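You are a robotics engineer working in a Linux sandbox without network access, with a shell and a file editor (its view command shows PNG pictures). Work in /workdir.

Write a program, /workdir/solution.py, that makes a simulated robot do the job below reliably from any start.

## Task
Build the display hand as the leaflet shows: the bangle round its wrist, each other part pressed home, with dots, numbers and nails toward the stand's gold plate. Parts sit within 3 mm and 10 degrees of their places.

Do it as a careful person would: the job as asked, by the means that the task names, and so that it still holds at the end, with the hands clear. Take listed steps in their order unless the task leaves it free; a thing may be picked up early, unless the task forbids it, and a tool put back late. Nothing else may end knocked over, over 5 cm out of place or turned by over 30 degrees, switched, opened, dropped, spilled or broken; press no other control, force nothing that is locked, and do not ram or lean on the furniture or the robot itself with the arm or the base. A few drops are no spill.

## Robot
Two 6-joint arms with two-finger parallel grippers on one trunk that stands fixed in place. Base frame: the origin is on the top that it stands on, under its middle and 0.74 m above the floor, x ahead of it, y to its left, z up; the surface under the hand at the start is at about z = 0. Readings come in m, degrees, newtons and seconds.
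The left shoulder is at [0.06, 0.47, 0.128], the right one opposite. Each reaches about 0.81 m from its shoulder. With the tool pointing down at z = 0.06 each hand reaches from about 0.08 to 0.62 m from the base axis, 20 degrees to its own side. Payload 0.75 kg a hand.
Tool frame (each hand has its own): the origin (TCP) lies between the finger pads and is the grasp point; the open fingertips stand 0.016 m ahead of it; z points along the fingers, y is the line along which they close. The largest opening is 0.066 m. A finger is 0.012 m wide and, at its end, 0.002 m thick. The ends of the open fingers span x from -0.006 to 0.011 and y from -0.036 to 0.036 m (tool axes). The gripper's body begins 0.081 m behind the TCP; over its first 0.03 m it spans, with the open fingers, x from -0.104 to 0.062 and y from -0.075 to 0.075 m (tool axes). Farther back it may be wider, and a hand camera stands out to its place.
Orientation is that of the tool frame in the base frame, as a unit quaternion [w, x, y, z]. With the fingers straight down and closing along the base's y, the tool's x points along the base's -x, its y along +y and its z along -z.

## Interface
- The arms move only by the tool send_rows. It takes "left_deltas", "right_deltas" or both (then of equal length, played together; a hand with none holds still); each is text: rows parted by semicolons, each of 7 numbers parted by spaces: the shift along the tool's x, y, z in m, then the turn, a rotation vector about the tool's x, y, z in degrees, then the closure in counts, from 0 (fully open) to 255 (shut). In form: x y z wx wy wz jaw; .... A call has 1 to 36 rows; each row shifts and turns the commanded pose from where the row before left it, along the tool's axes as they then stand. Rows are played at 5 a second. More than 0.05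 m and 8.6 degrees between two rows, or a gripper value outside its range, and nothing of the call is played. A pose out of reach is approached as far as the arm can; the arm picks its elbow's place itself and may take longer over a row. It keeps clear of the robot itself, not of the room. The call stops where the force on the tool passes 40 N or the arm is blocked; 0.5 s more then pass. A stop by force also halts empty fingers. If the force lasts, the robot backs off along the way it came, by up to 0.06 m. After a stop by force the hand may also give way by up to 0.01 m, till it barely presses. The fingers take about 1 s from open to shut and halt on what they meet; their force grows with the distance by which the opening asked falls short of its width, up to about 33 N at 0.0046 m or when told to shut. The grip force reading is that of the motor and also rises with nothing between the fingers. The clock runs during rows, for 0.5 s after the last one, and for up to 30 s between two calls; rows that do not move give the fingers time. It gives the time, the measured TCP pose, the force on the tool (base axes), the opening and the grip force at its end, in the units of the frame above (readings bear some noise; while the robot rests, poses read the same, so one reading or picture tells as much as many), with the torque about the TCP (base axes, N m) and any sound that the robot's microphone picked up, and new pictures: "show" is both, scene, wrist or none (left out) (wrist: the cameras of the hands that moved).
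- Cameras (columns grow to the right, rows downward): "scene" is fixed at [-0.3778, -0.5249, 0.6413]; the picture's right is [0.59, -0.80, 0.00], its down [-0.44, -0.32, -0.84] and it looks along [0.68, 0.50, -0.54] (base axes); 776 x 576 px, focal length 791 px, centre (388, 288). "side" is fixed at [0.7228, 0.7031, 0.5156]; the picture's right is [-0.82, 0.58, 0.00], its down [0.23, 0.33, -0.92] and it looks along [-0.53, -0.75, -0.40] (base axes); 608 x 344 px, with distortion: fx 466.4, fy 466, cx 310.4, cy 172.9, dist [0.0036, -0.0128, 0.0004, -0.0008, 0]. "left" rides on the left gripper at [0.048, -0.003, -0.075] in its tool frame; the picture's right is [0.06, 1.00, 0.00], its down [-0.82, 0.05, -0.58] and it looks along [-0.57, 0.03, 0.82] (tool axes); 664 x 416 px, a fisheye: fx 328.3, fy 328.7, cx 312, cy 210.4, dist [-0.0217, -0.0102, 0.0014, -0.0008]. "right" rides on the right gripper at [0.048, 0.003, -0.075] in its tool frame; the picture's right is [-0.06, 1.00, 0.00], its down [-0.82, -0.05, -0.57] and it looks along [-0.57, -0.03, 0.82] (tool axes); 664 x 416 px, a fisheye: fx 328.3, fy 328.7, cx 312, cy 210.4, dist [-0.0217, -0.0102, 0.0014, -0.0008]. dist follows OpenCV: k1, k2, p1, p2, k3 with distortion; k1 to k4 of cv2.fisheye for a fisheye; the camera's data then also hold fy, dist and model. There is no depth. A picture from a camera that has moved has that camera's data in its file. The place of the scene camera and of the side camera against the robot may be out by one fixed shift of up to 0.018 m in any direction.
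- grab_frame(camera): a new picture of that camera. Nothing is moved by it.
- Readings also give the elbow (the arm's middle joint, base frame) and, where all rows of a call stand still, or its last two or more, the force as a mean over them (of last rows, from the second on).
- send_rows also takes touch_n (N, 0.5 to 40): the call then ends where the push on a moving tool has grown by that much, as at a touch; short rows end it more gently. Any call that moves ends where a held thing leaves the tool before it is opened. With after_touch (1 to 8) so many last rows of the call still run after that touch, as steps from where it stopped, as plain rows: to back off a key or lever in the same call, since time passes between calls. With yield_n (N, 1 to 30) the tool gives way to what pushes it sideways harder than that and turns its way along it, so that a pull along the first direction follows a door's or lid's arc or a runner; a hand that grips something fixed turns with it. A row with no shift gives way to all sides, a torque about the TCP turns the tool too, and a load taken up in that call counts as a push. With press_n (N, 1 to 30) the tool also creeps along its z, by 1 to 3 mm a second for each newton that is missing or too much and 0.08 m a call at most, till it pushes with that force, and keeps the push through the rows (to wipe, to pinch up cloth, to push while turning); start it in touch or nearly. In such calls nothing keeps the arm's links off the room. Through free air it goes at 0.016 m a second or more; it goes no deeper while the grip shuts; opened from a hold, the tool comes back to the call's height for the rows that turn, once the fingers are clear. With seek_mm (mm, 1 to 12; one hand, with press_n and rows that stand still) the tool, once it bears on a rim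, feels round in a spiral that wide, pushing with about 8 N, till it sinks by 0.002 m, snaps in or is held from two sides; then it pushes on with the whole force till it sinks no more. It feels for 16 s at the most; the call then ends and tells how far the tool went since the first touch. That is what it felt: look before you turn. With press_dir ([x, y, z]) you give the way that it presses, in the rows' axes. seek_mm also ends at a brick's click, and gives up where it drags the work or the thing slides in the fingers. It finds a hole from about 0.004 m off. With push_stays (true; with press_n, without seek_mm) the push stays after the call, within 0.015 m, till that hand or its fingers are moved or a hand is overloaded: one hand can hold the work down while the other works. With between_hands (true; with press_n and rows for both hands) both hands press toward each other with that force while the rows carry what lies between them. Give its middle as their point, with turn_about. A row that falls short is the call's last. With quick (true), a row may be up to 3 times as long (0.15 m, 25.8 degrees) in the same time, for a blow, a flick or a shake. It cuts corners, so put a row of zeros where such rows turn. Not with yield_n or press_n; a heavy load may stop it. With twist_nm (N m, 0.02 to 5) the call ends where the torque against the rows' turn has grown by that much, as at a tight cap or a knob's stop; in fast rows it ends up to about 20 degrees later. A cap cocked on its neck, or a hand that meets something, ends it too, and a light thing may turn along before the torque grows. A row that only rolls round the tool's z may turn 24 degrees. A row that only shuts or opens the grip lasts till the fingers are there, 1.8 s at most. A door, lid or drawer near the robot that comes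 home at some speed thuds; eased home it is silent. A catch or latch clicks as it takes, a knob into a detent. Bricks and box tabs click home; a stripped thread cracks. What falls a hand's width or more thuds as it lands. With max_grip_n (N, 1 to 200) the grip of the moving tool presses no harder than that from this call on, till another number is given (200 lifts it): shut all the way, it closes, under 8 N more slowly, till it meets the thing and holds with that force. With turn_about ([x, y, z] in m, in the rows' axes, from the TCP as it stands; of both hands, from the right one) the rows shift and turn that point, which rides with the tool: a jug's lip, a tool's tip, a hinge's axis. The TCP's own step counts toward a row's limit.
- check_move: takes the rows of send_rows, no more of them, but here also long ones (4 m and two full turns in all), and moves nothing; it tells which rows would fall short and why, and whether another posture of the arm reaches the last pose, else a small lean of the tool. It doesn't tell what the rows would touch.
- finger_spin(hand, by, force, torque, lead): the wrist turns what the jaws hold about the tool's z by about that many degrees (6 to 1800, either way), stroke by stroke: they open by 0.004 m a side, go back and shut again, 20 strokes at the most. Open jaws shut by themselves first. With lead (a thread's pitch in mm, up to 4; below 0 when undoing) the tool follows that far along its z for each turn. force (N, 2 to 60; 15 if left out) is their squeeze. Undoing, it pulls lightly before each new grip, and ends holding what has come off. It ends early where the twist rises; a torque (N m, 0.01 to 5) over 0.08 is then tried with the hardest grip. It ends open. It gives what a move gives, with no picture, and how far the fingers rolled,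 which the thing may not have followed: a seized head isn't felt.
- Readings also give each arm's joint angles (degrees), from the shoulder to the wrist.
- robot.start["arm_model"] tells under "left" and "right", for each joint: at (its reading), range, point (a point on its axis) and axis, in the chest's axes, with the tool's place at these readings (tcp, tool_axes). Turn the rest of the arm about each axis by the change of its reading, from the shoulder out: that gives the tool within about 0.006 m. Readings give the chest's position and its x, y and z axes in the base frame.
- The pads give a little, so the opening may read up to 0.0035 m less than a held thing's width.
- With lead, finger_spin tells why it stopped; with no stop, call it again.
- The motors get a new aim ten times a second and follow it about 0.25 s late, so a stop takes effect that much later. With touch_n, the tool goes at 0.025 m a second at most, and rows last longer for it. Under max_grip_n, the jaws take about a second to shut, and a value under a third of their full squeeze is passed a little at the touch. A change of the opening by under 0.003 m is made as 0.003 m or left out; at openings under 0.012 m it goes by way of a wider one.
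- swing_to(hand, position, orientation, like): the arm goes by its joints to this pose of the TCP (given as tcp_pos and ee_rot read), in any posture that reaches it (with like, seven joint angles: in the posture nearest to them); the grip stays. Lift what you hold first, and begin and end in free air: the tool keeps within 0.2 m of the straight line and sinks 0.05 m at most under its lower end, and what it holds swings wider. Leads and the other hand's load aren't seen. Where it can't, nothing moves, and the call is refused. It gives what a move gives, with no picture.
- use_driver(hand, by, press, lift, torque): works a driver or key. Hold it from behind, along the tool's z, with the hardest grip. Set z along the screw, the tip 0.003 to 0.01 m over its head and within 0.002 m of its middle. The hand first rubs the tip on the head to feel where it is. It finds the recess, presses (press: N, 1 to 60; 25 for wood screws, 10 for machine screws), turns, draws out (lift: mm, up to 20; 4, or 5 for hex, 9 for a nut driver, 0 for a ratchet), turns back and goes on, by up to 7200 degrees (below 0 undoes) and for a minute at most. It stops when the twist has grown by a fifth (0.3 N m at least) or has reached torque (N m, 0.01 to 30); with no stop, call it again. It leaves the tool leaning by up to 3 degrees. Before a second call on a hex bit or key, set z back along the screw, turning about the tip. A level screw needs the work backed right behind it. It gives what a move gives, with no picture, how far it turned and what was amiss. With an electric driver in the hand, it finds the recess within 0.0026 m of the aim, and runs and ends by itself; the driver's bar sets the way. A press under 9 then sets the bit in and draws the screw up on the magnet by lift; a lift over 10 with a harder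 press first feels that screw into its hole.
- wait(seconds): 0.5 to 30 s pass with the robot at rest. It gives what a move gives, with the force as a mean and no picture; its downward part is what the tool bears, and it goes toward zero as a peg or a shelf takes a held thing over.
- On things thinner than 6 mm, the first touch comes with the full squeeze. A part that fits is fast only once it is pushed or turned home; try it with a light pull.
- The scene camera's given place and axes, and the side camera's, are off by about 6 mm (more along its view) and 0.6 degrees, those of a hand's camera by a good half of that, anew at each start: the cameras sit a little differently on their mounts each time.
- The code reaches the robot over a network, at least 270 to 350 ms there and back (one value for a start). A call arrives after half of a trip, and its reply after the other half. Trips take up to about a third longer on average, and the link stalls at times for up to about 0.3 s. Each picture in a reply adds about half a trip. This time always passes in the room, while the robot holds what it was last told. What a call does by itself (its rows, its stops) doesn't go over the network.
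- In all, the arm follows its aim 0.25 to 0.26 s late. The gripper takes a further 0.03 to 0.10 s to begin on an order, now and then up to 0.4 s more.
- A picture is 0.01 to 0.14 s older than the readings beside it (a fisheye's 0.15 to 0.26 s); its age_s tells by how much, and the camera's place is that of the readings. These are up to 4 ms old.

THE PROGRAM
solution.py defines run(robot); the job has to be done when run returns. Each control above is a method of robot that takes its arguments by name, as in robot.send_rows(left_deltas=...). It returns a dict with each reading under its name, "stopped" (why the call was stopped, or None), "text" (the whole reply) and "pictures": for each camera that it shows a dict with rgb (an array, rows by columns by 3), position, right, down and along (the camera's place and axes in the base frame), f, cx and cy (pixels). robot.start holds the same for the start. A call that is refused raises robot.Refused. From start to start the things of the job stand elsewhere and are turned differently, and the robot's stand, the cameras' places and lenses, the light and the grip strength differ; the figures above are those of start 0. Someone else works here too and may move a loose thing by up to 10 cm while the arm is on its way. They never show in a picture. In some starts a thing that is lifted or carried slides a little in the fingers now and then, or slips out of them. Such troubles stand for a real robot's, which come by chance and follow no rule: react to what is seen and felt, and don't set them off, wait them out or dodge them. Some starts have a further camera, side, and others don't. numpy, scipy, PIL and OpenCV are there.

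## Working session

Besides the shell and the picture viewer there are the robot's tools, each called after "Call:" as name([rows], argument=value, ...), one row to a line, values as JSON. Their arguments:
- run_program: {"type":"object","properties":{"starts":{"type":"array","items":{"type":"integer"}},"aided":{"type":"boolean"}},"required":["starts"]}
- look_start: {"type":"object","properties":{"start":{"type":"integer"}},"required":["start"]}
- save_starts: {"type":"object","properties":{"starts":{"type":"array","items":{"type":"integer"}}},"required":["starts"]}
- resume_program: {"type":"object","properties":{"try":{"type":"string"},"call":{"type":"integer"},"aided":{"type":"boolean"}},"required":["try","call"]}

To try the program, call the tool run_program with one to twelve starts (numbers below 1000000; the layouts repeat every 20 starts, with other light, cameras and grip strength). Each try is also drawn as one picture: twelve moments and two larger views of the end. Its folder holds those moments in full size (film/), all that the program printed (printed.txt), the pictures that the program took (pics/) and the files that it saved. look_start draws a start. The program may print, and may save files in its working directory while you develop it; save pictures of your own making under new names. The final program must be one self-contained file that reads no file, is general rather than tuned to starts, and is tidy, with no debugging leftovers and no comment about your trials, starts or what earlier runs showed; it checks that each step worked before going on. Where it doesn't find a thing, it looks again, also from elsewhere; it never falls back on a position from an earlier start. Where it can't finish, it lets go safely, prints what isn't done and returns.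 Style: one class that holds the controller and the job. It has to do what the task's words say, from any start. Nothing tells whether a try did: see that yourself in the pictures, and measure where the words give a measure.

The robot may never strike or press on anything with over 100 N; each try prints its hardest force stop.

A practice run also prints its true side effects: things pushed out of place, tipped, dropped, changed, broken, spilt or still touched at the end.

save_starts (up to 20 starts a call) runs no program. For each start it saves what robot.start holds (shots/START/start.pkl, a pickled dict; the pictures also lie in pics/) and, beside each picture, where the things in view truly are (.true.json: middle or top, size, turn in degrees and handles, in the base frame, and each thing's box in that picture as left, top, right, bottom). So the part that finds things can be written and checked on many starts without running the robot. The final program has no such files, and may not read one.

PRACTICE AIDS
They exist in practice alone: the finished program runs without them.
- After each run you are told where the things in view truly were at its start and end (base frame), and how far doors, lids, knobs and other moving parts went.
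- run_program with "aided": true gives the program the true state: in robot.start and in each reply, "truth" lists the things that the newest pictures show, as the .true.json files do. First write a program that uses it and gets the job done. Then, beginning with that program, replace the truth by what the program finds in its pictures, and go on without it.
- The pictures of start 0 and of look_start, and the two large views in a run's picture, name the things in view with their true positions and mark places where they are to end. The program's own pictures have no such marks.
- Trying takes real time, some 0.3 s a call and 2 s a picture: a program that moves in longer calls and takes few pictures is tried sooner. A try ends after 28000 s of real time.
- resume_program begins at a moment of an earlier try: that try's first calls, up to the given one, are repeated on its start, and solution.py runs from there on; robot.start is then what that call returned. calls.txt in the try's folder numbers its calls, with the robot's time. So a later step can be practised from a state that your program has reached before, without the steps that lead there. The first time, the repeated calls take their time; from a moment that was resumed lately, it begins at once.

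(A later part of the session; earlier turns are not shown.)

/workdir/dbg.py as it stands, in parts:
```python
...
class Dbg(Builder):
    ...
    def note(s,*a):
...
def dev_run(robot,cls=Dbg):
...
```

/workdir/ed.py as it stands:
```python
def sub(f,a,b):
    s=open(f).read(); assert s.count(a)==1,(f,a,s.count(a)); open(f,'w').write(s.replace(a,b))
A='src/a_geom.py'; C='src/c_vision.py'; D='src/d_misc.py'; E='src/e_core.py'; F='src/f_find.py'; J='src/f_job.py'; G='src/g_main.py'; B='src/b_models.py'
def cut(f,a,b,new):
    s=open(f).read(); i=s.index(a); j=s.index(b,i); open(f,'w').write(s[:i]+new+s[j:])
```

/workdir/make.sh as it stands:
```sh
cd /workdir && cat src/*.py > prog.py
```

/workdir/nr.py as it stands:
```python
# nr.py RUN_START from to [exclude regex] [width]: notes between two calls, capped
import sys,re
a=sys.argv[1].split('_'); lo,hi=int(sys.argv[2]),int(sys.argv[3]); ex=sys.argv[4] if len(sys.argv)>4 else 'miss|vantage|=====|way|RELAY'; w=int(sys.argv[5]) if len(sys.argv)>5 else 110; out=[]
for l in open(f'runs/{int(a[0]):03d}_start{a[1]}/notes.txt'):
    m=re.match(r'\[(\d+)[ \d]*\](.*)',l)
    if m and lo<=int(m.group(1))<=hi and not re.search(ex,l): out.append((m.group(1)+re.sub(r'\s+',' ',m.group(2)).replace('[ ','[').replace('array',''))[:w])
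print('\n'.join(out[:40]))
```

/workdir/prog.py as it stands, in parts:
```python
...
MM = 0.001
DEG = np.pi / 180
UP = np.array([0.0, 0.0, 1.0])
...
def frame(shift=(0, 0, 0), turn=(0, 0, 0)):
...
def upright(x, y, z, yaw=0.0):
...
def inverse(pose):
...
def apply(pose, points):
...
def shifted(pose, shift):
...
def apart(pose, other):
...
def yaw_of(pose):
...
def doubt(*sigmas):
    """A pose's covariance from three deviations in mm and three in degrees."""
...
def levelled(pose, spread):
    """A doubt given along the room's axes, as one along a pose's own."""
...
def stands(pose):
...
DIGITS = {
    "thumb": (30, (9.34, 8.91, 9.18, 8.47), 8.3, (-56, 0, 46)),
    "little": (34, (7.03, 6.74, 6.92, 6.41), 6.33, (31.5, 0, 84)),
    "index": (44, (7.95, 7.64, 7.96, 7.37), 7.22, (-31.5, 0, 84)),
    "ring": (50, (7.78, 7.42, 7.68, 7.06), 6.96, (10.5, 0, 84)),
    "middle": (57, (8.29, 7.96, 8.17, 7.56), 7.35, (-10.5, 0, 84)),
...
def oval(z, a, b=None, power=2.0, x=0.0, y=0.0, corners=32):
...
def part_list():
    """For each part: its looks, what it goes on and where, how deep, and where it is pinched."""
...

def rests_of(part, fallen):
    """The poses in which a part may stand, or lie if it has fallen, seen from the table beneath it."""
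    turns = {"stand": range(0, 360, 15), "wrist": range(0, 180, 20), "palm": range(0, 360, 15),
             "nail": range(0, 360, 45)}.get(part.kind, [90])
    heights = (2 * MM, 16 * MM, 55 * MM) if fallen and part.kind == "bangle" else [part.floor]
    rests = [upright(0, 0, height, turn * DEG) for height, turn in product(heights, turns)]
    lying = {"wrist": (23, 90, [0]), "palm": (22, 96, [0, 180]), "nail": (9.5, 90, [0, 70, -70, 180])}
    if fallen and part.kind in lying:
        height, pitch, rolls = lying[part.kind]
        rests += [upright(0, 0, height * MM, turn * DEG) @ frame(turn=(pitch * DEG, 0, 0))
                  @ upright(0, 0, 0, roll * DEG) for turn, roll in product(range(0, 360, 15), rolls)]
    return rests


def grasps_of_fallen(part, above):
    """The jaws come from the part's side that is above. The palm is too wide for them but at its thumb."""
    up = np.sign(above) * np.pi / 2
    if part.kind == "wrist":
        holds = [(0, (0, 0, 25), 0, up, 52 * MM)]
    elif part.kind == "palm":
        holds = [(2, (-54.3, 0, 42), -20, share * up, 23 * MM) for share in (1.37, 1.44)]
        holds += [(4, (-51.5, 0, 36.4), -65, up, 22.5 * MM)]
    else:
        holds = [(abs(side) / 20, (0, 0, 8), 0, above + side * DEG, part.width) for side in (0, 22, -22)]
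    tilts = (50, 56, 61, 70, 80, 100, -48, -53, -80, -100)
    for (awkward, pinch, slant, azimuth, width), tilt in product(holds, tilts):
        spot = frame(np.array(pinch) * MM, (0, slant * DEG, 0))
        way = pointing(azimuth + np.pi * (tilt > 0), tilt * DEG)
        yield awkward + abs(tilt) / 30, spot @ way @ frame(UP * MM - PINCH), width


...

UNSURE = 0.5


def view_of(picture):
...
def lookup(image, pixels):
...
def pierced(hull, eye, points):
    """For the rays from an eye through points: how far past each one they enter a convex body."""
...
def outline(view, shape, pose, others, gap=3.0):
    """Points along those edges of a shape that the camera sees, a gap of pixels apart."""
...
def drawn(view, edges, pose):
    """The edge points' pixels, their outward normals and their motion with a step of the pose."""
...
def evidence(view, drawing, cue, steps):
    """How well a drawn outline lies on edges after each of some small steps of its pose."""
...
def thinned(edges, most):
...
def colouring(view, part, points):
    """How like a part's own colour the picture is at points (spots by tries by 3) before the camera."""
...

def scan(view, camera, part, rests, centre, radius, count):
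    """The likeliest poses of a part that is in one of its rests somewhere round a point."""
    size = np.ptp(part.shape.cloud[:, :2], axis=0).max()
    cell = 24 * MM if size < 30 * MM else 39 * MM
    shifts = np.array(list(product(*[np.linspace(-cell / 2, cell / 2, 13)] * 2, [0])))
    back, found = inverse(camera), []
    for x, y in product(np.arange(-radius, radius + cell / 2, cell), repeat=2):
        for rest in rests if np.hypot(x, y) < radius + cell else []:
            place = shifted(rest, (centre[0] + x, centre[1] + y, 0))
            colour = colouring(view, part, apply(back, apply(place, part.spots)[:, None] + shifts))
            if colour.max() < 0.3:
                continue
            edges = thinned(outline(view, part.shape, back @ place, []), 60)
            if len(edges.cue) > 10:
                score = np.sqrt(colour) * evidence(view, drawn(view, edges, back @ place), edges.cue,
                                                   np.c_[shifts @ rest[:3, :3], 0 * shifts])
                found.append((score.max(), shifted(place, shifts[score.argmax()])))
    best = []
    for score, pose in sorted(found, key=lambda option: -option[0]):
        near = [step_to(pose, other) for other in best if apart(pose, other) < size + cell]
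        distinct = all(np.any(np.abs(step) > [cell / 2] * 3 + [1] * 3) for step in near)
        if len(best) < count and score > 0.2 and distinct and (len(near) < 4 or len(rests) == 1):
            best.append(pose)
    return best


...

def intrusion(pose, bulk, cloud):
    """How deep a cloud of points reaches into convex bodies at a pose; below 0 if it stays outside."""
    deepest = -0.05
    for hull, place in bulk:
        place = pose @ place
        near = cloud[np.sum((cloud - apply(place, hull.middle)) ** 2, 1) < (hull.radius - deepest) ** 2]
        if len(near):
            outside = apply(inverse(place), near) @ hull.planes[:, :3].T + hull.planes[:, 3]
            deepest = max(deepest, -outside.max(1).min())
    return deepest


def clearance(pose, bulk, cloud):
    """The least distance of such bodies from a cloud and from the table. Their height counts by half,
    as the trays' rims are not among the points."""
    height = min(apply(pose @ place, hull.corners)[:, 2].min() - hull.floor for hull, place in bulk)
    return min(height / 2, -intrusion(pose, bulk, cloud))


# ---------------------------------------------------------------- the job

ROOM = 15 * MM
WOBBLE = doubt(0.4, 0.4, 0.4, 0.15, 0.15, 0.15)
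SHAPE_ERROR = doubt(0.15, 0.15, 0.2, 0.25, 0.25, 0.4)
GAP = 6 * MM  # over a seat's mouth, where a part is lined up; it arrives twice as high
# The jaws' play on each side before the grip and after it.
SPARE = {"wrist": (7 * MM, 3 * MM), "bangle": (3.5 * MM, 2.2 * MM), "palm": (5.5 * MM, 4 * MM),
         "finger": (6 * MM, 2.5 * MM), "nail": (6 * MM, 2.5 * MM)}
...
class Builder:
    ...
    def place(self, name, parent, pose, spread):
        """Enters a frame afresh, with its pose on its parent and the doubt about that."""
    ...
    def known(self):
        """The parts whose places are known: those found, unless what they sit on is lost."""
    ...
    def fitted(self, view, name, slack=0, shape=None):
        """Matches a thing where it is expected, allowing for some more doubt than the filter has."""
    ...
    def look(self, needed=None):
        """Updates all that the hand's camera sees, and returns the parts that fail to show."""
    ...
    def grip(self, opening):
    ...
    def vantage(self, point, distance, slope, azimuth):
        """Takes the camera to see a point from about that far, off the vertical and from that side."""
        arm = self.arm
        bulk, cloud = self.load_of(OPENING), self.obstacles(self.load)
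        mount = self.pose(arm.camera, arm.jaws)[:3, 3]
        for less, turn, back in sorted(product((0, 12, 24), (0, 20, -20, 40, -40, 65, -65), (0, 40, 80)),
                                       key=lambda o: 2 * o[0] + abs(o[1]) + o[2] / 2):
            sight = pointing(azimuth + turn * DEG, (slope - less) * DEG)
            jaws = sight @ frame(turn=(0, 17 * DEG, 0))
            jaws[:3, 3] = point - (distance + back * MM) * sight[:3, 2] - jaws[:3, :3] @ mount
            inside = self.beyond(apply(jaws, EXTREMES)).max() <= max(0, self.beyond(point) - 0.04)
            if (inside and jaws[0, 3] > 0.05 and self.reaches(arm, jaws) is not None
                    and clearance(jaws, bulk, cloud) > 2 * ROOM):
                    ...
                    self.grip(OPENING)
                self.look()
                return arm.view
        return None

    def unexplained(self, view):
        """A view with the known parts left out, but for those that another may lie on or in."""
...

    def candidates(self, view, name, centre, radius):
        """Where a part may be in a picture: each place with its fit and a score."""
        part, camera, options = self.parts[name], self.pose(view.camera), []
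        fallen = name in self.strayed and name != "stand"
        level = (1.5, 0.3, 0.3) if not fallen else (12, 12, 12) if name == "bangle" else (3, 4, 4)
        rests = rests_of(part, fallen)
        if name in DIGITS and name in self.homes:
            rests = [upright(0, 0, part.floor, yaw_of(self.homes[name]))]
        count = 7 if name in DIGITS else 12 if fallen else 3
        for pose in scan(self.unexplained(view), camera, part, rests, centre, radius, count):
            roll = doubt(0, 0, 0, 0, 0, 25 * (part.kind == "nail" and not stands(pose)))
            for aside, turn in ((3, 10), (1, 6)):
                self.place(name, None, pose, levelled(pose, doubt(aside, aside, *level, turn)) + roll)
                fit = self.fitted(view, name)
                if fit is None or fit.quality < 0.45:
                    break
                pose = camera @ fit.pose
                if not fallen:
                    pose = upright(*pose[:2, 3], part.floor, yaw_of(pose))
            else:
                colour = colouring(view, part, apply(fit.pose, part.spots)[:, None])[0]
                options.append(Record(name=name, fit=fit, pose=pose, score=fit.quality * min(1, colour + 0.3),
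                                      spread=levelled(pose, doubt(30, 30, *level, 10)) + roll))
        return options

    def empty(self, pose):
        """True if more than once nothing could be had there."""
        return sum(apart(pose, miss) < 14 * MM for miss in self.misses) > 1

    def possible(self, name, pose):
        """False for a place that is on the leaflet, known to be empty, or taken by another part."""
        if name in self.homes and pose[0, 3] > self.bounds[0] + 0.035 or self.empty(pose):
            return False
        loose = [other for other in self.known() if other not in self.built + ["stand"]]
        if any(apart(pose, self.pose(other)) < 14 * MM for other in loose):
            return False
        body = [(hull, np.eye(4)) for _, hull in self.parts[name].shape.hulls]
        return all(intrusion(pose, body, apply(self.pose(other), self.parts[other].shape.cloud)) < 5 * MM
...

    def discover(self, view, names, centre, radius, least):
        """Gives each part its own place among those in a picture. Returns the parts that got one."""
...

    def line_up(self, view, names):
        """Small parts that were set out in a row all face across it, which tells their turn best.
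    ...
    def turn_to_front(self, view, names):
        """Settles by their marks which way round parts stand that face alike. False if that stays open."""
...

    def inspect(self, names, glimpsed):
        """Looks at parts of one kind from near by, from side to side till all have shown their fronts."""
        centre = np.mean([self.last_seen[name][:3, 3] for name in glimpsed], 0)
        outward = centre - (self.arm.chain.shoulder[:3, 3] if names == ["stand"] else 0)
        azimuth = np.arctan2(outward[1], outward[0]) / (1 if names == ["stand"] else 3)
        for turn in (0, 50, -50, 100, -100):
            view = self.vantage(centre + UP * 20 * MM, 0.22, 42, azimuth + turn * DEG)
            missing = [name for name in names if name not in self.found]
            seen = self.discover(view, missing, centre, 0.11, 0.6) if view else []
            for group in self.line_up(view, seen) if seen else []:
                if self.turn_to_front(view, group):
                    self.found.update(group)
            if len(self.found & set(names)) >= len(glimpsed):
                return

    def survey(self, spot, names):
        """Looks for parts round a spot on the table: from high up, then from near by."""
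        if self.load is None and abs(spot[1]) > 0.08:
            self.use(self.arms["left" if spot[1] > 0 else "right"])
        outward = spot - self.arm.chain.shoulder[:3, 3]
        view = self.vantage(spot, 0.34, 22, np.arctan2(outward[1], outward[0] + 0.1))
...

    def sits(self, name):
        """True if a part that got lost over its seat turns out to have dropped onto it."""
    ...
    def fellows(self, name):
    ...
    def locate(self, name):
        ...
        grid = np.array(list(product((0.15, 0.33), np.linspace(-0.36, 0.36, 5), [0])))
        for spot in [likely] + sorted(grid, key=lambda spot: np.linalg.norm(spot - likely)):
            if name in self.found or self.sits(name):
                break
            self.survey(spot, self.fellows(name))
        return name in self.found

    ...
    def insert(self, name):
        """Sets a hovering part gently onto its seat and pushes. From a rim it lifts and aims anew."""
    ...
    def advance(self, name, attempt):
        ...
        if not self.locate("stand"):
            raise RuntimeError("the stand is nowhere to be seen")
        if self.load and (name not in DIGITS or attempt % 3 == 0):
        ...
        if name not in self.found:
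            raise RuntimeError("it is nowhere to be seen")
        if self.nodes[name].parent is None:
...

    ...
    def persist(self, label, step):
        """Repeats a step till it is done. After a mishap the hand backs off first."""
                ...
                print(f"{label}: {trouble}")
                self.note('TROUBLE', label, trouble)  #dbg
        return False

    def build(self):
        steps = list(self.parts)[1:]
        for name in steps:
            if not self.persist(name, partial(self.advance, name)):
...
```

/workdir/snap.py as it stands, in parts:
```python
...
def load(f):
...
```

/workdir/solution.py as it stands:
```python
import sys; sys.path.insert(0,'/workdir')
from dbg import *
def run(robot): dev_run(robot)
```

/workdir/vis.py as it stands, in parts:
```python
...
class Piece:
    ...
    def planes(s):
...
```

```bash
cd /workdir && python3 nr.py 27_605 28 70 'miss|push' 170; python3 sm.py 027 | tail -30
```

```text
31 at [-0.4 0.2 -0.5 -0.2 -0.1 0.2] q [50.9 4.7 117.2 -0.1 58.9 141.7]
32 gripped 10.9 want 12.3 F [2.4 -2.2 4.7] [0. 0.2 0.3 -0. 0.1 0.1]
34 look wri 0.69/183/0.6 ban 0.94/58/0.1 pal 0.83/121/0.1
36 ! stopped in row 22 (left hand): the held thing left the tool; the commanded pose is now the None F [-0.2 2.5 -1.5] w 0.0
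36 TROUBLE wrist it slipped out of the jaws
36 ===== wrist 1
42 vantage left [253.7 29.4 0. ] 0.34 22 -56 0
44 look sta 0.87/181/0.6 pal 0.89/171/0.5
44 scores ['wri'] [[45]]
46 vantage left [330. 0. 0.] 0.34 22 -52 0
47 look sta 0.93/180/0.2 pal 0.85/62/0.4
47 scores ['wri'] [[54]]
47 look wri 0.54/88/1.0
49 vantage left [241.7 33. 27. ] 0.22 42 3 0
50 look sta 0.59/244/0.4 ban 0.82/103/0.0
50 scores ['wri'] [[]]
52 vantage left [241.7 33. 27. ] 0.22 42 53 0
53 look sta 0.78/205/1.4 ban 0.82/63/0.7 pal 0.89/94/0.4
53 scores ['wri'] [[]]
55 vantage left [241.7 33. 27. ] 0.22 42 -47 0
56 look sta 0.66/219/0.1 pal 0.91/65/0.5
56 scores ['wri'] [[]]
58 vantage left [241.7 33. 27. ] 0.22 30 83 0
59 look sta 0.83/204/1.0 ban 0.86/89/0.6 pal 0.86/96/0.4
59 scores ['wri'] [[]]
62 vantage left [241.7 33. 27. ] 0.22 42 -97 0
63 look sta 0.89/219/0.8
63 scores ['wri'] [[]]
65 vantage left [150. 0. 0.] 0.34 22 -68 0
66 look sta 0.90/131/0.4 pal 0.91/56/0.1
66 scores ['wri'] [[46]]
68 vantage left [330. 180. 0.] 0.34 22 -38 0
69 look sta 0.98/60/0.5 ban 0.95/67/0.3 pal 0.85/206/0.2
69 scores ['wri'] [[43]]
600 wri:1l. ban:5l.T pal:1l... thu:1r. lit:1r. ind:1r. rin:1r. mid:1r. thuN:2r. litN:3r. indN:3r. rinN:2r. midN:3r.
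601 wri:1l. ban:4l. pal:1l. thu:1r. lit:1r. ind:1r. rin:1r. mid:1r. thuN:3r. litN:2r. indN:4r. rinN:2r. midN:3r.
602 wri:1l. ban:3l.T pal:1l... thu:1r. lit:1r. ind:1r. rin:1r. mid:1r. thuN:2r. litN:2r......... indN:3r. rinN:2r. midN:2r.
603 wri:1l. ban:3l. pal:1l. thu:1r. lit:1r. ind:1r. rin:1r. mid:1r. thuN:2r. litN:2r. indN:3r. rinN:2r. midN:2r.
604 wri:1l. ban:3l. pal:1l. thu:1r. lit:2r. ind:1r. rin:2r. mid:1r. thuN:2r. litN:5r.aa!8r. indN:3r. rinN:4r. midN:6r.
605 wri:1l!!!!!!!!!!!!
606 wri:1l. ban:3l. pal:1l... thu:1r. lit:1r. ind:1r. rin:1r. mid:1r. thuN:3r. litN:2r. indN:4r. rinN:2r. midN:2r.
607 wri:1l. ban:3l.T pal:1l!1l.... thu:1r. lit:1r. ind:1r. rin:1r.. mid:1r. thuN:2r. litN:4r. indN:3r. rinN:3r. midN:3r.
608 wri:1l. ban:3l.T pal:1l... thu:1r. lit:1r. ind:1r. rin:1r. mid:1r. thuN:2r. litN:3r. indN:5r. rinN:3r. midN:2r.
609 wri:1l. ban:3l.T pal:1l. thu:2r.. lit:4r. ind:2r. rin:3r. mid:4r. thuN:3r. litN:12r. indN:5r. rinN:8r. midN:9r..
```

```bash
cd /workdir && python3 om.py 27_605:44,47,50,53,56,59 box=160,0,480,220
```

```text
(no output)
```

View /workdir/v/m.png

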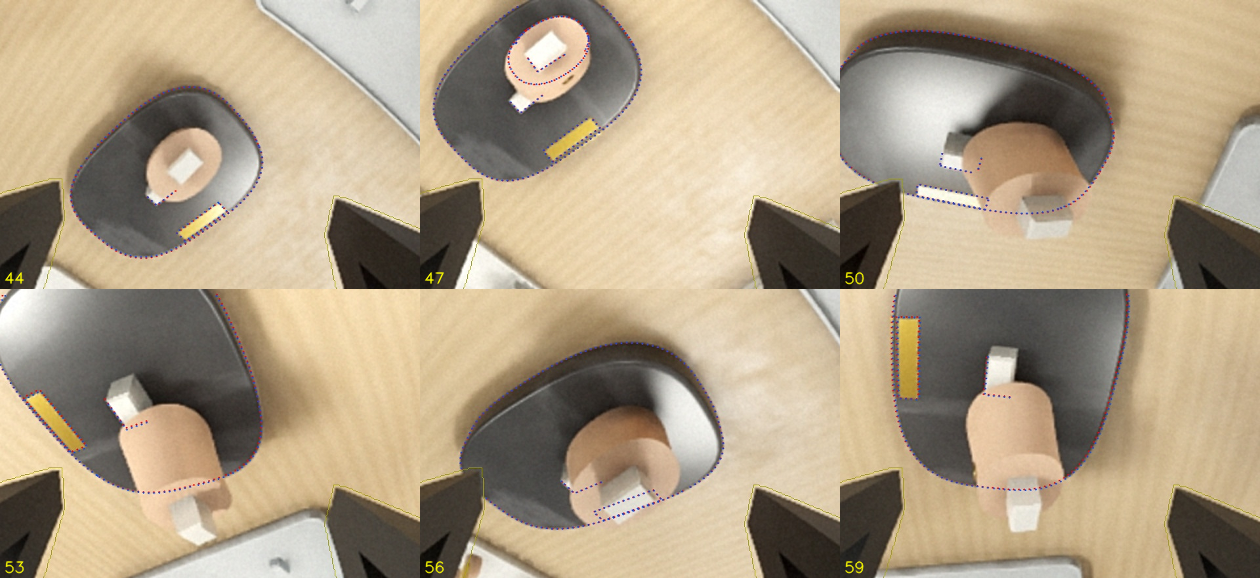

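```bash
cd /workdir && ls v/s_*.pkl | wc -l; du -sh v; time python3 snap.py 27_605 120 >/dev/null; ls v/s_*.pkl | tr '\n' ' '; cat t50.py t51.py t52.py | head -60
```

```text
34
736M	v
v/s_18_317_40.pkl v/s_18_317_43.pkl v/s_18_317_46.pkl v/s_18_317_49.pkl v/s_18_317_52.pkl v/s_18_317_55.pkl v/s_18_318_147.pkl v/s_18_318_150.pkl v/s_18_318_153.pkl v/s_18_318_156.pkl v/s_18_318_159.pkl v/s_18_318_162.pkl v/s_18_318_165.pkl v/s_18_318_173.pkl v/s_18_318_176.pkl v/s_18_318_179.pkl v/s_18_404_616.pkl v/s_18_404_619.pkl v/s_18_404_622.pkl v/s_18_404_625.pkl v/s_18_404_660.pkl v/s_18_404_663.pkl v/s_18_404_666.pkl v/s_18_404_700.pkl v/s_18_404_703.pkl v/s_18_404_735.pkl v/s_18_404_738.pkl v/s_18_404_741.pkl v/s_24_311_313.pkl v/s_25_413_201.pkl v/s_25_414_207.pkl v/s_25_416_183.pkl v/s_26_413_193.pkl v/s_26_414_189.pkl v/s_27_605_107.pkl v/s_27_605_110.pkl v/s_27_605_113.pkl v/s_27_605_116.pkl v/s_27_605_119.pkl v/s_27_605_44.pkl v/s_27_605_47.pkl v/s_27_605_50.pkl v/s_27_605_53.pkl v/s_27_605_56.pkl v/s_27_605_59.pkl v/s_27_605_63.pkl v/s_27_605_66.pkl v/s_27_605_69.pkl v/s_27_605_72.pkl v/s_27_605_80.pkl v/s_27_605_83.pkl v/s_27_605_86.pkl v/s_27_605_89.pkl v/s_27_605_92.pkl v/s_27_605_96.pkl v/s_27_605_99.pkl import re,glob,collections
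for d in sorted(glob.glob('runs/017_*')):
    cur=None;held=False;out=collections.defaultdict(list)
    for l in open(d+'/notes.txt'):
        m=re.search(r'===== (.*) \d+',l)
        if m: cur=m.group(1)
        if 'gripped' in l: held=True
        if 'snap' in l and '!' in l: held=False
        if ' look ' in l and held and cur and 'nail' in cur:
            m=re.search(cur[:3]+r'N (\S+)/(\d+)/',l)
            out[cur[:3]].append(m.group(1)[1:]+'/'+m.group(2) if m else '-')
    print(d[-3:],' | '.join(k+' '+' '.join(v[:9]) for k,v in out.items()))
from snap import *
for f in sys.argv[1:]:
    b,view,names,centre,radius,T=load(f'v/s_{f}.pkl'); n=names[0]; part=b.parts[n]; cam=b.pose(view.camera); t=time.time()
    ps=[]
    print(f,'truth',np.array(T[n]['centre'])/MM,'scan %.0fs'%(time.time()-t),' '.join('%s%s'%((apply(p,(0,0,0.015))[:2]/MM).round().astype(int),'S' if stands(p) else 'L') for p in ps))
    print('   ',[('%s%s %.2f/%.2f'%((o.pose[:3,3]/MM).round().astype(int),'S' if stands(o.pose) else 'L',o.fit.quality,o.score)) for o in b.candidates(view,n,centre,radius)])
from snap import *
from mont import lab,grid
ims=[]
for f in '147','156','159','162','165','173':
    b,view,names,centre,radius,T=load(f'v/s_18_318_{f}.pkl')
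    o=max(b.candidates(view,'palm',np.array([.28,.22,0]),.04),key=lambda o:o.score,default=None)
    if o is None or o.score<.6: continue
    sh=b.parts['palm'].shape; im=overlay(view,view.rgb.astype(np.uint8),[(sh,o.fit.pose,o.fit,[])],3)
    c=(project(view,apply(o.fit.pose,(-.01,0,.04)))*3).astype(int); im=cv2.copyMakeBorder(im,210,210,210,210,0)[c[1]:c[1]+420,c[0]:c[0]+420]; ims.append(lab(im,f)); print(f,o.pose[2,:3]*100)
grid(ims[:3],3,'v/m.png')
real	1m4.677s
user	1m3.793s
sys	0m0.821s
```

```bash
cd /workdir && cat > t66.py <<'E'
from snap import *
def cands(self,view,name,centre,radius,stages,poses):
    part,camera,out=self.parts[name],self.pose(view.camera),[]
    for pose in poses:
        for st in stages:
            self.place(name,None,pose,levelled(pose,doubt(*st)))
            fit=self.fitted(view,name)
            if fit is None or fit.quality<0.4: break
            pose=camera@fit.pose
        else:
            colour=colouring(view,part,apply(fit.pose,part.spots)[:,None])[0]
            out.append((fit.quality*min(1,colour+.3),fit.count,pose))
    return sorted(out,key=lambda o:-o[0])
for f in sys.argv[1:]:
    b,view,names,centre,radius,T=load(f'v/s_{f}.pkl'); n=names[0]; part=b.parts[n]; t=time.time()
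    poses=scan(b.unexplained(view),b.pose(view.camera),part,rests_of(part,True),centre,radius,12)
    print(f,'%.0fs'%(time.time()-t),len(poses))
    for stages in ([(3,3,3,4,4,10),(1,1,3,4,4,6)],[(9,9,9,12,12,10)]*2+[(4,4,4,6,6,6)]):
        t=time.time(); o=cands(b,view,n,centre,radius,stages,poses)
        print('    ',' | '.join('%.2f/%d %s t%.0f'%(s,c,(apply(p,(0,0,.028))/MM).round().astype(int),np.arccos(p[2,2])/DEG) for s,c,p in o[:3]),'%.0fs'%(time.time()-t))
E
python3 t66.py 27_605_{44,47,50,53,56} > v/a.txt & python3 t66.py 27_605_{59,63,66,69,72} > v/b.txt; wait; cat v/a.txt v/b.txt
```

```text
27_605_44 3s 12
     0.60/98 [248  32  43] t16 | 0.45/46 [ 386 -187   27] t89 | 0.45/42 [259  17  21] t93 0s
     0.72/136 [244  38  65] t22 | 0.30/42 [ 243 -173   28] t75 0s
27_605_47 3s 12
     0.54/88 [243  35  34] t5 | 0.45/54 [245  13  20] t92 0s
     0.56/138 [249  38  76] t13 | 0.48/38 [ 343 -230   50] t80 0s
27_605_50 2s 12
      0s
      0s
27_605_53 2s 12
     0.44/64 [264  46  17] t92 | 0.41/70 [265  41  24] t93 | 0.27/43 [233 186  24] t89 0s
     0.28/42 [233 186  23] t89 0s
27_605_56 2s 12
     0.48/89 [239  33  31] t10 0s
     0.48/30 [ 283 -113    7] t102 | 0.42/82 [241  27  24] t12 0s
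27_605_59 2s 12
      0s
      0s
27_605_63 2s 12
     0.61/53 [238 -22  20] t87 | 0.51/59 [239 -17  23] t87 | 0.43/90 [243  -2  21] t92 0s
     0.62/51 [239 -21  21] t88 0s
27_605_66 3s 12
     0.49/62 [241  29  33] t1 | 0.46/45 [ -39 -116   24] t88 | 0.44/34 [259  18  22] t89 0s
     0.53/66 [240  29  34] t2 | 0.50/43 [ -36 -112   29] t82 | 0.32/48 [262  31  38] t81 0s
27_605_69 3s 12
     0.54/30 [247  28  32] t6 | 0.43/29 [255  28  30] t6 | 0.34/44 [201 187  22] t94 0s
     0.73/14 [266  50   3] t112 | 0.69/36 [245  25  43] t24 | 0.52/24 [250  10  39] t5 0s
27_605_72 3s 12
     0.68/32 [271  -4  25] t91 | 0.37/72 [254 303  20] t99 | 0.31/90 [245 302  32] t8 0s
     0.90/80 [245  36  55] t22 | 0.79/35 [270  -4  24] t101 | 0.55/67 [253  23  33] t86 0s
```

```bash
cd /workdir && cat > t67.py <<'E'
from snap import *
exec(open('t66.py').read().split('for f in sys')[0].split('\n',1)[1])
def propped(part,rests):
    mid=part.shape.cloud.mean(0); out=[]
    for rest in rests:
        c=apply(rest,mid)
        for h,tilts in ((0,[0]),(17,[0]),(10,range(1,7)),(24,range(1,7))):
            for k in tilts:
                turn=22*DEG*(k>0)*np.array([np.cos(k*np.pi/3),np.sin(k*np.pi/3),0])
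                out.append(frame((0,0,c[2]+h*MM),turn)@frame(-c)@rest)
    return out
for f in sys.argv[1:]:
    b,view,names,centre,radius,T=load(f'v/s_{f}.pkl'); n=names[0]; part=b.parts[n]; t=time.time()
    poses=scan(b.unexplained(view),b.pose(view.camera),part,propped(part,rests_of(part,True)),np.array([.24,.03,0]),.04,12)
    print(f,'%.0fs'%(time.time()-t),len(poses),' '.join('%s t%.0f'%((apply(p,(0,0,.028))/MM).round().astype(int),np.arccos(p[2,2])/DEG) for p in poses[:4]))
    for stages in ([(4,4,6,8,8,10),(3,3,4,5,5,6)],):
        t=time.time(); o=cands(b,view,n,centre,radius,stages,poses)
        print('    ',' | '.join('%.2f/%d %s t%.0f'%(s,c,(apply(p,(0,0,.028))/MM).round().astype(int),np.arccos(p[2,2])/DEG) for s,c,p in o[:3]),'%.0fs'%(time.time()-t))
E
python3 t67.py 27_605_{44,47,50,53,56} > v/a.txt & python3 t67.py 27_605_{59,63,66,69,72} > v/b.txt; wait; cat v/a.txt v/b.txt
```

```text
27_605_44 5s 7 [249  27  42] t22 [252  18  32] t101 [245  26  32] t109 [263  26  34] t71
     0.74/137 [245  37  61] t24 | 0.49/53 [253  16  27] t102 0s
27_605_47 5s 6 [248  22  31] t111 [244  25  42] t22 [256  32  47] t90 [250  28  42] t22
     0.50/116 [250  29  44] t14 | 0.49/66 [246  17  23] t120 | 0.45/109 [247  27  46] t14 0s
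27_605_50 6s 12 [257  22  32] t109 [262  35  32] t101 [242  34  56] t22 [235  19  48] t71
     0.74/140 [246  34  55] t22 | 0.57/96 [262  35  34] t111 | 0.43/73 [266  23  26] t116 0s
27_605_53 5s 10 [264  49  23] t90 [246  31  56] t22 [248  34  31] t112 [259  27  34] t79
     0.74/127 [245  33  56] t23 | 0.46/65 [260  29  25] t84 | 0.44/105 [241  32  34] t101 0s
27_605_56 5s 8 [266  21  32] t105 [254  18  33] t96 [250  28  56] t22 [258  10  32] t0
     0.58/98 [263  24  37] t103 | 0.51/68 [248  17  13] t10 0s
27_605_59 5s 12 [246  18  56] t22 [256  32  23] t90 [243  33  45] t111 [241  32  23] t90
     0.48/107 [243  32  44] t119 0s
27_605_63 6s 11 [244  18  42] t22 [241 -14  23] t90 [244  15  42] t22 [247  16  32] t109
     0.64/48 [238 -24  19] t85 | 0.59/117 [241  48  66] t89 | 0.45/121 [247  24  46] t20 0s
27_605_66 5s 7 [263  29  32] t109 [224  38  56] t22 [251  18  33] t96 [241  36  56] t22
     0.79/50 [265  27  24] t128 | 0.51/123 [234  39  69] t29 | 0.48/47 [252  18  34] t90 0s
27_605_69 4s 7 [256  49  48] t71 [255  29  32] t105 [257  43  42] t22 [240  51  42] t22
     0.58/67 [239  51  42] t27 | 0.42/34 [254  39  45] t18 | 0.41/31 [253  21  36] t99 0s
27_605_72 5s 6 [255  26  47] t96 [265  10  33] t96 [252  21  42] t22 [252  21  42] t22
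     0.65/44 [263   8  34] t96 | 0.57/52 [252  27  49] t90 | 0.42/58 [251  20  41] t21 0s
```

```bash
cd /workdir && cp prog.py prog027.py && rm -rf src027 && cp -r src src027 && python3 - <<'E'
from ed import *
cut(B,'def rests_of','def grasps_of_fallen','''def rests_of(part, fallen):
    """The poses in which a part may stand, or lie if it has fallen, seen from the table beneath it."""
    turns = {"stand": range(0, 360, 15), "wrist": range(0, 180, 20), "palm": range(0, 360, 15),
             "nail": range(0, 360, 45)}.get(part.kind, [90])
    rests = [upright(0, 0, part.floor, turn * DEG) for turn in turns]
    lying = {"wrist": (23, 90, [0]), "palm": (22, 96, [0, 180]), "nail": (9.5, 90, [0, 70, -70, 180])}
    if fallen and part.kind in lying:
        height, pitch, rolls = lying[part.kind]
        rests += [upright(0, 0, height * MM, turn * DEG) @ frame(turn=(pitch * DEG, 0, 0))
                  @ upright(0, 0, 0, roll * DEG) for turn, roll in product(range(0, 360, 15), rolls)]
    return rests


''')
cut(C,'def scan','    best = []','''def relief_of(bodies):
    """A map of the height of convex bodies on the table, each given with its pose."""
    points = np.dstack(np.meshgrid(np.arange(400), np.arange(400), 0)).reshape(-1, 3) * GRAIN + CORNER
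    depths = [pierced(hull, apply(inverse(pose), pose[:3, 3] + 8 * UP), apply(inverse(pose), points))
              for hull, pose in bodies]
    return -np.min(depths, 0, initial=0).reshape(400, 400).astype(np.float32)


def landings(part, place, shifts, relief):
    """Where a part comes to rest at some shifts from a place. On what stands there, it tips the way
    that lets it sink lowest. Yields poses, each with the shifts that lead on from it."""
    def rises(pose):
        points = apply(pose, part.shape.cloud[::3])[:, None] + shifts
        return (lookup(relief, (points - CORNER)[..., :2] / GRAIN) - points[..., 2]).max(0)

    if relief is None or rises(place).max() < 5 * MM:
        yield place, shifts
        return
    middle = apply(place, part.shape.cloud.mean(0))
    tips = np.r_[[np.zeros(3)], oval(0, 12 * DEG, corners=6), oval(0, 24 * DEG, corners=10)]
    poses = [frame(middle, tip) @ frame(-middle) @ place for tip in tips]
    heights = np.array([rises(pose) for pose in poses])
    for k in np.unique(heights.argmin(0)):
        ends = (shifts + np.outer(heights[k], UP))[heights.argmin(0) == k]
        yield shifted(poses[k], ends.mean(0)), ends - ends.mean(0)


def scan(view, camera, part, rests, relief, centre, radius, count):
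    """The likeliest poses of a part that is in one of its rests somewhere round a point."""
    size = np.ptp(part.shape.cloud[:, :2], axis=0).max()
    cell = 24 * MM if size < 30 * MM else 39 * MM
    grid = np.array(list(product(*[np.linspace(-cell / 2, cell / 2, 13)] * 2, [0])))
    spots = [(centre[0] + x, centre[1] + y, 0) for x, y in
             product(np.arange(-radius, radius + cell / 2, cell), repeat=2) if np.hypot(x, y) < radius + cell]
    back, found = inverse(camera), []
    for spot, rest in product(spots, rests):
        for place, shifts in landings(part, shifted(rest, spot), grid, relief):
            colour = colouring(view, part, apply(back, apply(place, part.spots)[:, None] + shifts))
            if colour.max() < 0.3:
                continue
            edges = thinned(outline(view, part.shape, back @ place, []), 60)
            if len(edges.cue) > 10:
                score = np.sqrt(colour) * evidence(view, drawn(view, edges, back @ place), edges.cue,
                                                   np.c_[shifts @ place[:3, :3], 0 * shifts])
                found.append((score.max(), shifted(place, shifts[score.argmax()])))
''')
sub(C,'UNSURE = 0.5\n','UNSURE = 0.5\nCORNER, GRAIN = np.array([-0.1, -0.4, 0.0]), 2 * MM  # of a map of the table\n')
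E
sh make.sh; cat > t67.py <<'E'
from snap import *
exec(open('t66.py').read().split('for f in sys')[0].split('\n',1)[1])
for f in sys.argv[1:]:
    b,view,names,centre,radius,T=load(f'v/s_{f}.pkl'); n=names[0]; part=b.parts[n]; t=time.time()
    rel=relief_of([(h,b.pose(o)) for o in ['stand']+b.built for _,h in b.parts[o].shape.hulls])
    poses=scan(b.unexplained(view),b.pose(view.camera),part,rests_of(part,True),rel,centre,radius,12)
    print(f,'%.0fs'%(time.time()-t),len(poses),' '.join('%s t%.0f'%((apply(p,(0,0,.028))/MM).round().astype(int),np.arccos(p[2,2])/DEG) for p in poses[:4]))
    for stages in ([(4,4,4,7,7,10),(2,2,3,5,5,6)],):
        t=time.time(); o=cands(b,view,n,centre,radius,stages,poses)
        print('    ',' | '.join('%.2f/%d %s t%.0f'%(s,c,(apply(p,(0,0,.028))/MM).round().astype(int),np.arccos(p[2,2])/DEG) for s,c,p in o[:3]),'%.0fs'%(time.time()-t))
E
python3 t67.py 27_605_{44,47,50,53,56} > v/a.txt & python3 t67.py 27_605_{59,63,66,69,72} > v/b.txt; wait; cat v/a.txt v/b.txt
```

```text
27_605_44 22s 12 [242  32  41] t112 [246  35  47] t0 [257  32  40] t102 [247  21  41] t90
     0.71/138 [245  36  59] t21 | 0.47/44 [ 236 -102   23] t111 | 0.46/45 [ 386 -187   25] t92 0s
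27_605_47 22s 12 [247  31  50] t12 [255  28  44] t87 [249  31  50] t12 [248  20  41] t90
     0.50/142 [246  36  56] t10 | 0.48/148 [247  37  63] t10 | 0.31/36 [ 243 -101   28] t97 0s
27_605_50 20s 12 [260  31  40] t93 [253  22  40] t90 [229  24  46] t0 [176  27  23] t90
     0.49/94 [265  29  33] t108 | 0.46/74 [257  23  27] t101 0s
27_605_53 20s 12 [204 -33  38] t90 [241  28  42] t112 [259  38  39] t93 [243  24  40] t96
     0.53/97 [241  31  35] t103 | 0.46/85 [260  38  28] t118 | 0.45/103 [243  24  35] t114 0s
27_605_56 18s 12 [259  26  41] t98 [251  23  41] t90 [252  31  52] t12 [232  40  47] t0
     0.77/156 [246  35  55] t22 | 0.58/98 [263  24  37] t103 | 0.56/31 [261 -97  18] t118 0s
27_605_59 18s 12 [246  34  42] t113 [254  24  42] t90 [248  21  51] t12 [295 102  20] t93
     0.75/136 [247  33  56] t23 | 0.48/110 [243  32  45] t117 0s
27_605_63 20s 12 [248  31  51] t12 [300 -84  26] t113 [238  21  45] t108 [249  29  51] t12
     0.83/157 [247  36  56] t22 | 0.45/52 [307 -62  33] t86 | 0.44/107 [238  20  44] t109 0s
27_605_66 22s 12 [264  28  39] t102 [-10  56  23] t90 [234  32  47] t0 [254  46  39] t93
     0.79/51 [264  28  24] t128 | 0.52/43 [ -39 -115   25] t86 | 0.50/66 [236  32  42] t3 0s
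27_605_69 13s 12 [257  44  39] t96 [241  36  47] t0 [238  52  38] t90 [253  35  39] t93
     0.68/50 [247  32  49] t20 | 0.43/39 [255  37  45] t90 | 0.38/32 [253  26  43] t90 0s
27_605_72 13s 12 [254  18  41] t95 [246  33  49] t0 [250  29  51] t12 [246  31  44] t80
     0.88/79 [246  34  54] t22 | 0.58/52 [255  22  44] t90 | 0.55/69 [247  31  40] t91 0s
```

```bash
cd /workdir && cp src027/d_misc.py src/d_misc.py && python3 - <<'E'
from ed import *
s=open(D).read(); i=s.index('def intrusion')
open(D,'w').write(s[:i]+'''def clearance(pose, bulk, cloud):
    """The least distance of convex bodies at a pose from a cloud of points. Their height counts by
    half, as the trays' rims are not among the points."""
    least = 0.05
    for hull, place in bulk:
        place = pose @ place
        near = cloud[np.sum((cloud - apply(place, hull.middle)) ** 2, 1) < (hull.radius + least) ** 2]
        if len(near):
            depth = apply(inverse(place), near) @ hull.planes[:, :3].T + hull.planes[:, 3]
            least = min(least, depth.max(1).min())
        least = min(least, (apply(place, hull.corners)[:, 2].min() - hull.floor) / 2)
    return least


''')
cut(C,'def landings','    for k in np.unique','''def sunk(part, pose, relief, shifts=(0, 0, 0)):
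    """How far points of a part lie beneath a relief, after each of some shifts."""
    points = apply(pose, part.shape.cloud[::len(part.shape.cloud) // 120])[:, None] + shifts
    return lookup(relief, (points - CORNER)[..., :2] / GRAIN) - points[..., 2]


def landings(part, place, shifts, relief):
    """Where a part comes to rest at some shifts from a place. On what stands there, it tips the way
    that lets it sink lowest. Yields poses, each with the shifts that lead on from it."""
    if relief is None or sunk(part, place, relief, shifts).max() < 5 * MM:
        yield place, shifts
        return
    middle = apply(place, part.shape.cloud.mean(0))
    tips = np.r_[[np.zeros(3)], oval(0, 12 * DEG, corners=6), oval(0, 24 * DEG, corners=10)]
    poses = [frame(middle, tip) @ frame(-middle) @ place for tip in tips]
    heights = np.array([sunk(part, pose, relief, shifts).max(0) for pose in poses])
''')
sub(C,"""        distinct = all(np.any(np.abs(step) > [cell / 2] * 3 + [1] * 3) for step in near)
        if len(best) < count and score > 0.2 and distinct and (len(near) < 4 or len(rests) == 1):
""","""        distinct = all(np.any(np.abs(step) > least) for step in near)
        if len(best) < count and score > 0.2 and distinct and len(near) < 20:
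""")
sub(C,"""    best = []
    for score""","""    best, least = [], np.array([cell / 2] * 3 + [1] * 3) / (1 if relief is None else 2.5)
    for score""")
sub(C,"for score, pose in sorted(found, key=lambda option: -option[0]):","for score, pose in sorted(found, key=lambda option: -option[0])[:1000]:")
cut(F,'    def candidates','    def empty','''    def candidates(self, view, name, centre, radius):
        """Where a part may be in a picture: each place with its fit and a score."""
        part, camera, options = self.parts[name], self.pose(view.camera), []
        fallen = name in self.strayed and name != "stand"
        level = (1.5, 0.3, 0.3) if not fallen else (12, 12, 12) if name == "bangle" else (4, 6, 6)
        rests, relief, count = rests_of(part, fallen), None, 7 if name in DIGITS else 3
        if name in DIGITS and name in self.homes:
            rests = [upright(0, 0, part.floor, yaw_of(self.homes[name]))]
        elif fallen:
            relief, count = relief_of([(hull, self.pose(other)) for other in ["stand"] + self.built[:2]
                                       for _, hull in self.parts[other].shape.hulls]), 50
        for pose in scan(self.unexplained(view), camera, part, rests, relief, centre, radius, count):
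            roll = doubt(0, 0, 0, 0, 0, 25 * (part.kind == "nail" and not stands(pose)))
            for aside, turn in ((3, 10), (1, 6)):
                self.place(name, None, pose, levelled(pose, doubt(aside, aside, *level, turn)) + roll)
                fit = self.fitted(view, name)
                if fit is None or fit.quality < 0.45:
                    break
                pose = camera @ fit.pose
                if not fallen:
                    pose = upright(*pose[:2, 3], part.floor, yaw_of(pose))
                if relief is not None and np.percentile(sunk(part, pose, relief), 90) > 3 * MM:
                    break
            else:
                colour = colouring(view, part, apply(fit.pose, part.spots)[:, None])[0]
                options.append(Record(name=name, fit=fit, pose=pose, score=fit.quality * min(1, colour + 0.3),
                                      spread=levelled(pose, doubt(30, 30, *level, 10)) + roll))
        return options

''')
cut(F,'    def possible','    def discover','''    def possible(self, name, pose):
        """False for a place that is on the leaflet, known to be empty, or taken by another part."""
        leaflet = name in self.homes and pose[0, 3] > self.bounds[0] + 0.035
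        taken = any(apart(pose, self.pose(other)) < 14 * MM
                    for other in self.known() if other not in self.built + ["stand"])
        return not (leaflet or taken or self.empty(pose))

''')
E
sh make.sh; python3 -c "
from prog import *
print({n:len(p.shape.cloud) for n,p in part_list().items()})"; cat > t68.py <<'E'
from snap import *
for f in sys.argv[1:]:
    b,view,names,centre,radius,T=load(f'v/s_{f}.pkl'); n=[k for k in names if k in b.strayed][0]; part=b.parts[n]; t=time.time()
    o=sorted(b.candidates(view,n,centre,radius),key=lambda o:-o.score); mid=part.shape.cloud.min(0)/2+part.shape.cloud.max(0)/2
    print(f,n[:3],(np.array(T[n]['centre'])/MM).astype(int) if n in T else '',' | '.join('%.2f/%d %s t%.0f'%(p.score,p.fit.count,(apply(p.pose,mid)/MM).round().astype(int),np.arccos(p.pose[2,2])/DEG) for p in o[:2]),'%.0fs'%(time.time()-t),flush=True)
E
python3 t68.py 27_605_{44,47,50,53,56} 18_317_{40,43,46} 18_404_{616,619} > v/a.txt 2>&1 & python3 t68.py 27_605_{59,63,66,69,72} 18_318_{147,150,156,159} > v/b.txt 2>&1; wait; cat v/a.txt v/b.txt
```

```text
{'stand': 863, 'wrist': 472, 'bangle': 840, 'palm': 1545, 'thumb': 291, 'little': 247, 'index': 337, 'ring': 293, 'middle': 343, 'thumb nail': 215, 'little nail': 160, 'index nail': 179, 'ring nail': 164, 'middle nail': 183}
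27_605_44 wri  0.72/137 [245  37  61] t21 | 0.71/139 [245  37  61] t21 23s
27_605_47 wri  0.53/134 [250  37  63] t10 | 0.51/145 [250  37  67] t16 23s
27_605_50 wri  0.60/96 [262  35  34] t111 | 0.50/95 [264  30  34] t109 18s
27_605_53 wri  0.74/127 [245  33  56] t23 | 0.73/130 [245  33  56] t22 18s
27_605_56 wri  0.78/156 [246  35  55] t22 | 0.59/98 [263  24  37] t103 20s
18_317_40 wri [280 169  32] 0.50/101 [288 169  33] t0 | 0.49/101 [288 169  33] t0 12s
18_317_43 wri [280 169  32] 0.41/107 [288 169  33] t1 | 0.33/27 [360  22  38] t107 11s
18_317_46 wri [280 169  32] 0.75/64 [288 168  32] t1 | 0.72/64 [288 168  32] t1 8s
18_404_616 mid [ 321 -155   12] 0.93/31 [ 321 -153   10] t92 | 0.92/31 [ 321 -153    9] t92 88s
18_404_619 mid [ 321 -155   12] 0.91/31 [ 322 -152    9] t94 | 0.88/33 [ 321 -154   11] t89 58s
27_605_59 wri  0.49/115 [241  29  52] t113 | 0.47/107 [244  33  43] t118 18s
27_605_63 wri  0.84/156 [247  36  55] t22 | 0.83/156 [247  36  55] t22 21s
27_605_66 wri  0.53/44 [ -34 -108   34] t81 | 0.52/43 [ -39 -115   24] t86 21s
27_605_69 wri  0.71/55 [247  36  56] t21 | 0.69/57 [247  35  54] t21 12s
27_605_72 wri  0.91/80 [246  35  55] t22 | 0.89/80 [246  35  54] t22 13s
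18_318_147 pal [261 195  23] 0.77/122 [260 193  22] t90 | 0.77/118 [260 193  22] t90 20s
18_318_150 pal [261 195  23] 0.80/118 [259 194  23] t90 | 0.79/118 [259 194  23] t90 23s
18_318_156 pal [261 195  23] 0.69/83 [260 194  22] t91 | 0.68/86 [259 194  24] t91 29s
18_318_159 pal [261 195  23] 0.69/78 [260 193  21] t89 | 0.68/79 [262 191  18] t89 13s
```

```bash
cd /workdir && python3 - <<'E'
from ed import *
sub(F,"""                self.look()
                return arm.view
""","""                absent = self.look()
                return Record(**vars(arm.view), absent=absent)
""")
cut(F,'    def inspect','    def survey','''    def inspect(self, names, glimpsed):
        """Looks at parts of one kind from near by, from side to side till all have shown their fronts.
        One that has strayed must show in the same place from a second side."""
        centre = np.mean([self.last_seen[name][:3, 3] for name in glimpsed], 0)
        outward = centre - (self.arm.chain.shoulder[:3, 3] if names == ["stand"] else 0)
        azimuth = np.arctan2(outward[1], outward[0]) / (1 if names == ["stand"] else 3)
        views = (self.vantage(centre + UP * 20 * MM, 0.22, 42, azimuth + turn * DEG)
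                 for turn in (0, 50, -50, 100, -100))
        unsure = set()
        for view in filter(None, views):
            self.found -= unsure & set(view.absent)
            seen = self.discover(view, [name for name in names if name not in self.found], centre, 0.11, 0.6)
            for group in self.line_up(view, seen) if seen else []:
                if self.turn_to_front(view, group):
                    self.found.update(group)
            unsure = set(seen) & set(self.strayed)
            if len(self.found & set(names)) >= len(glimpsed) and not unsure:
                return

''')
sub(F,"""        for spot in [likely] + sorted(grid, key=lambda spot: np.linalg.norm(spot - likely)):
            if name in self.found or self.sits(name):
                break
            self.survey(spot, self.fellows(name))
""","""        spots = [likely] + sorted(grid, key=lambda spot: np.linalg.norm(spot - likely))
        for offset, spot in product([(0, 0, 0), (0.03, 0.04, 0), (0, -0.04, 0)], spots):
            if name in self.found or self.sits(name):
                break
            self.survey(spot + offset, self.fellows(name))
""")
sub(G,'raise RuntimeError("the stand is nowhere to be seen")','raise LookupError("the stand is nowhere to be seen")')
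sub(G,'raise RuntimeError("it is nowhere to be seen")','raise LookupError("it is nowhere to be seen")')
sub(G,"""                self.note('TROUBLE', label, trouble)  #dbg
""","""                self.note('TROUBLE', label, trouble)  #dbg
            except LookupError as trouble:
                print(f"{label}: {trouble}")
                self.note('TROUBLE', label, repr(trouble))  #dbg
                break
""")
E
sh make.sh; cat > x3.py <<'E'
from dbg import *
class X(Dbg):
    drops=['wrist','wrist','wrist','bangle','bangle','palm']; upto=4; armed=False
    def bring(s,name):
        s.armed=name in s.todo; Dbg.bring(s,name)
    def send(s,commands,**o):
        if s.armed and s.load:
            s.armed=False; s.todo.remove(s.load); u=s.rng.uniform(.6,.98); k=max(1,int(u*len(commands))); s.note('DROP',s.load,'%.2f'%u)
            Dbg.send(s,commands[:k]); s.arm.opening=s.arm.width+8*MM; Dbg.send(s,commands[k:k+2]); s.grip(0.0)
        return Dbg.send(s,commands,**o)
    def plan(s,name):
        p=s.pose(name); s.note('LIES',name,(p[:3,3]/MM).round().astype(int),'t%.0f'%(np.arccos(min(1,p[2,2]))/DEG)); return Dbg.plan(s,name)
    def build(s):
        s.rng=np.random.default_rng(int(os.getcwd().split('start')[-1])); s.todo=list(s.drops)
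        for name in list(s.parts)[1:s.upto]:
            if not s.persist(name,partial(s.advance,name)): s.note('FAILED',name); break
        s.persist('clearing away',s.clear_away)
prog.print=lambda *a:None
E
cat > x3.sh <<'E'
for d in runs/$1_*; do echo $d; grep -E 'DROP|FAILED|TROUBLE|LIES|\] plan [a-z]' $d/notes.txt | grep -v 'slipped out' | sed 's/^\[\([0-9]*\) [0-9]*\]/\1/; s/ at \[.*//; s/risk [^ ]* [^ ]* //; s/TROUBLE [a-z]*/!/; s/.*plan [a-z]* cost /c/; s/LIES [a-z]* //; s/ reaches both.*//; s/ left//; s/TO .*up/TO/' | tr -s ' ' | cut -c1-70 | tr '\n' ';'; echo; done
E
cat > x3stub.sh <<'E'
cd /workdir && sh make.sh && printf "import sys; sys.path.insert(0,'/workdir')\nfrom x3 import *\ndef run(robot): dev_run(robot,X)\n" > solution.py
E
sh x3stub.sh
```

```text
(no output)
```

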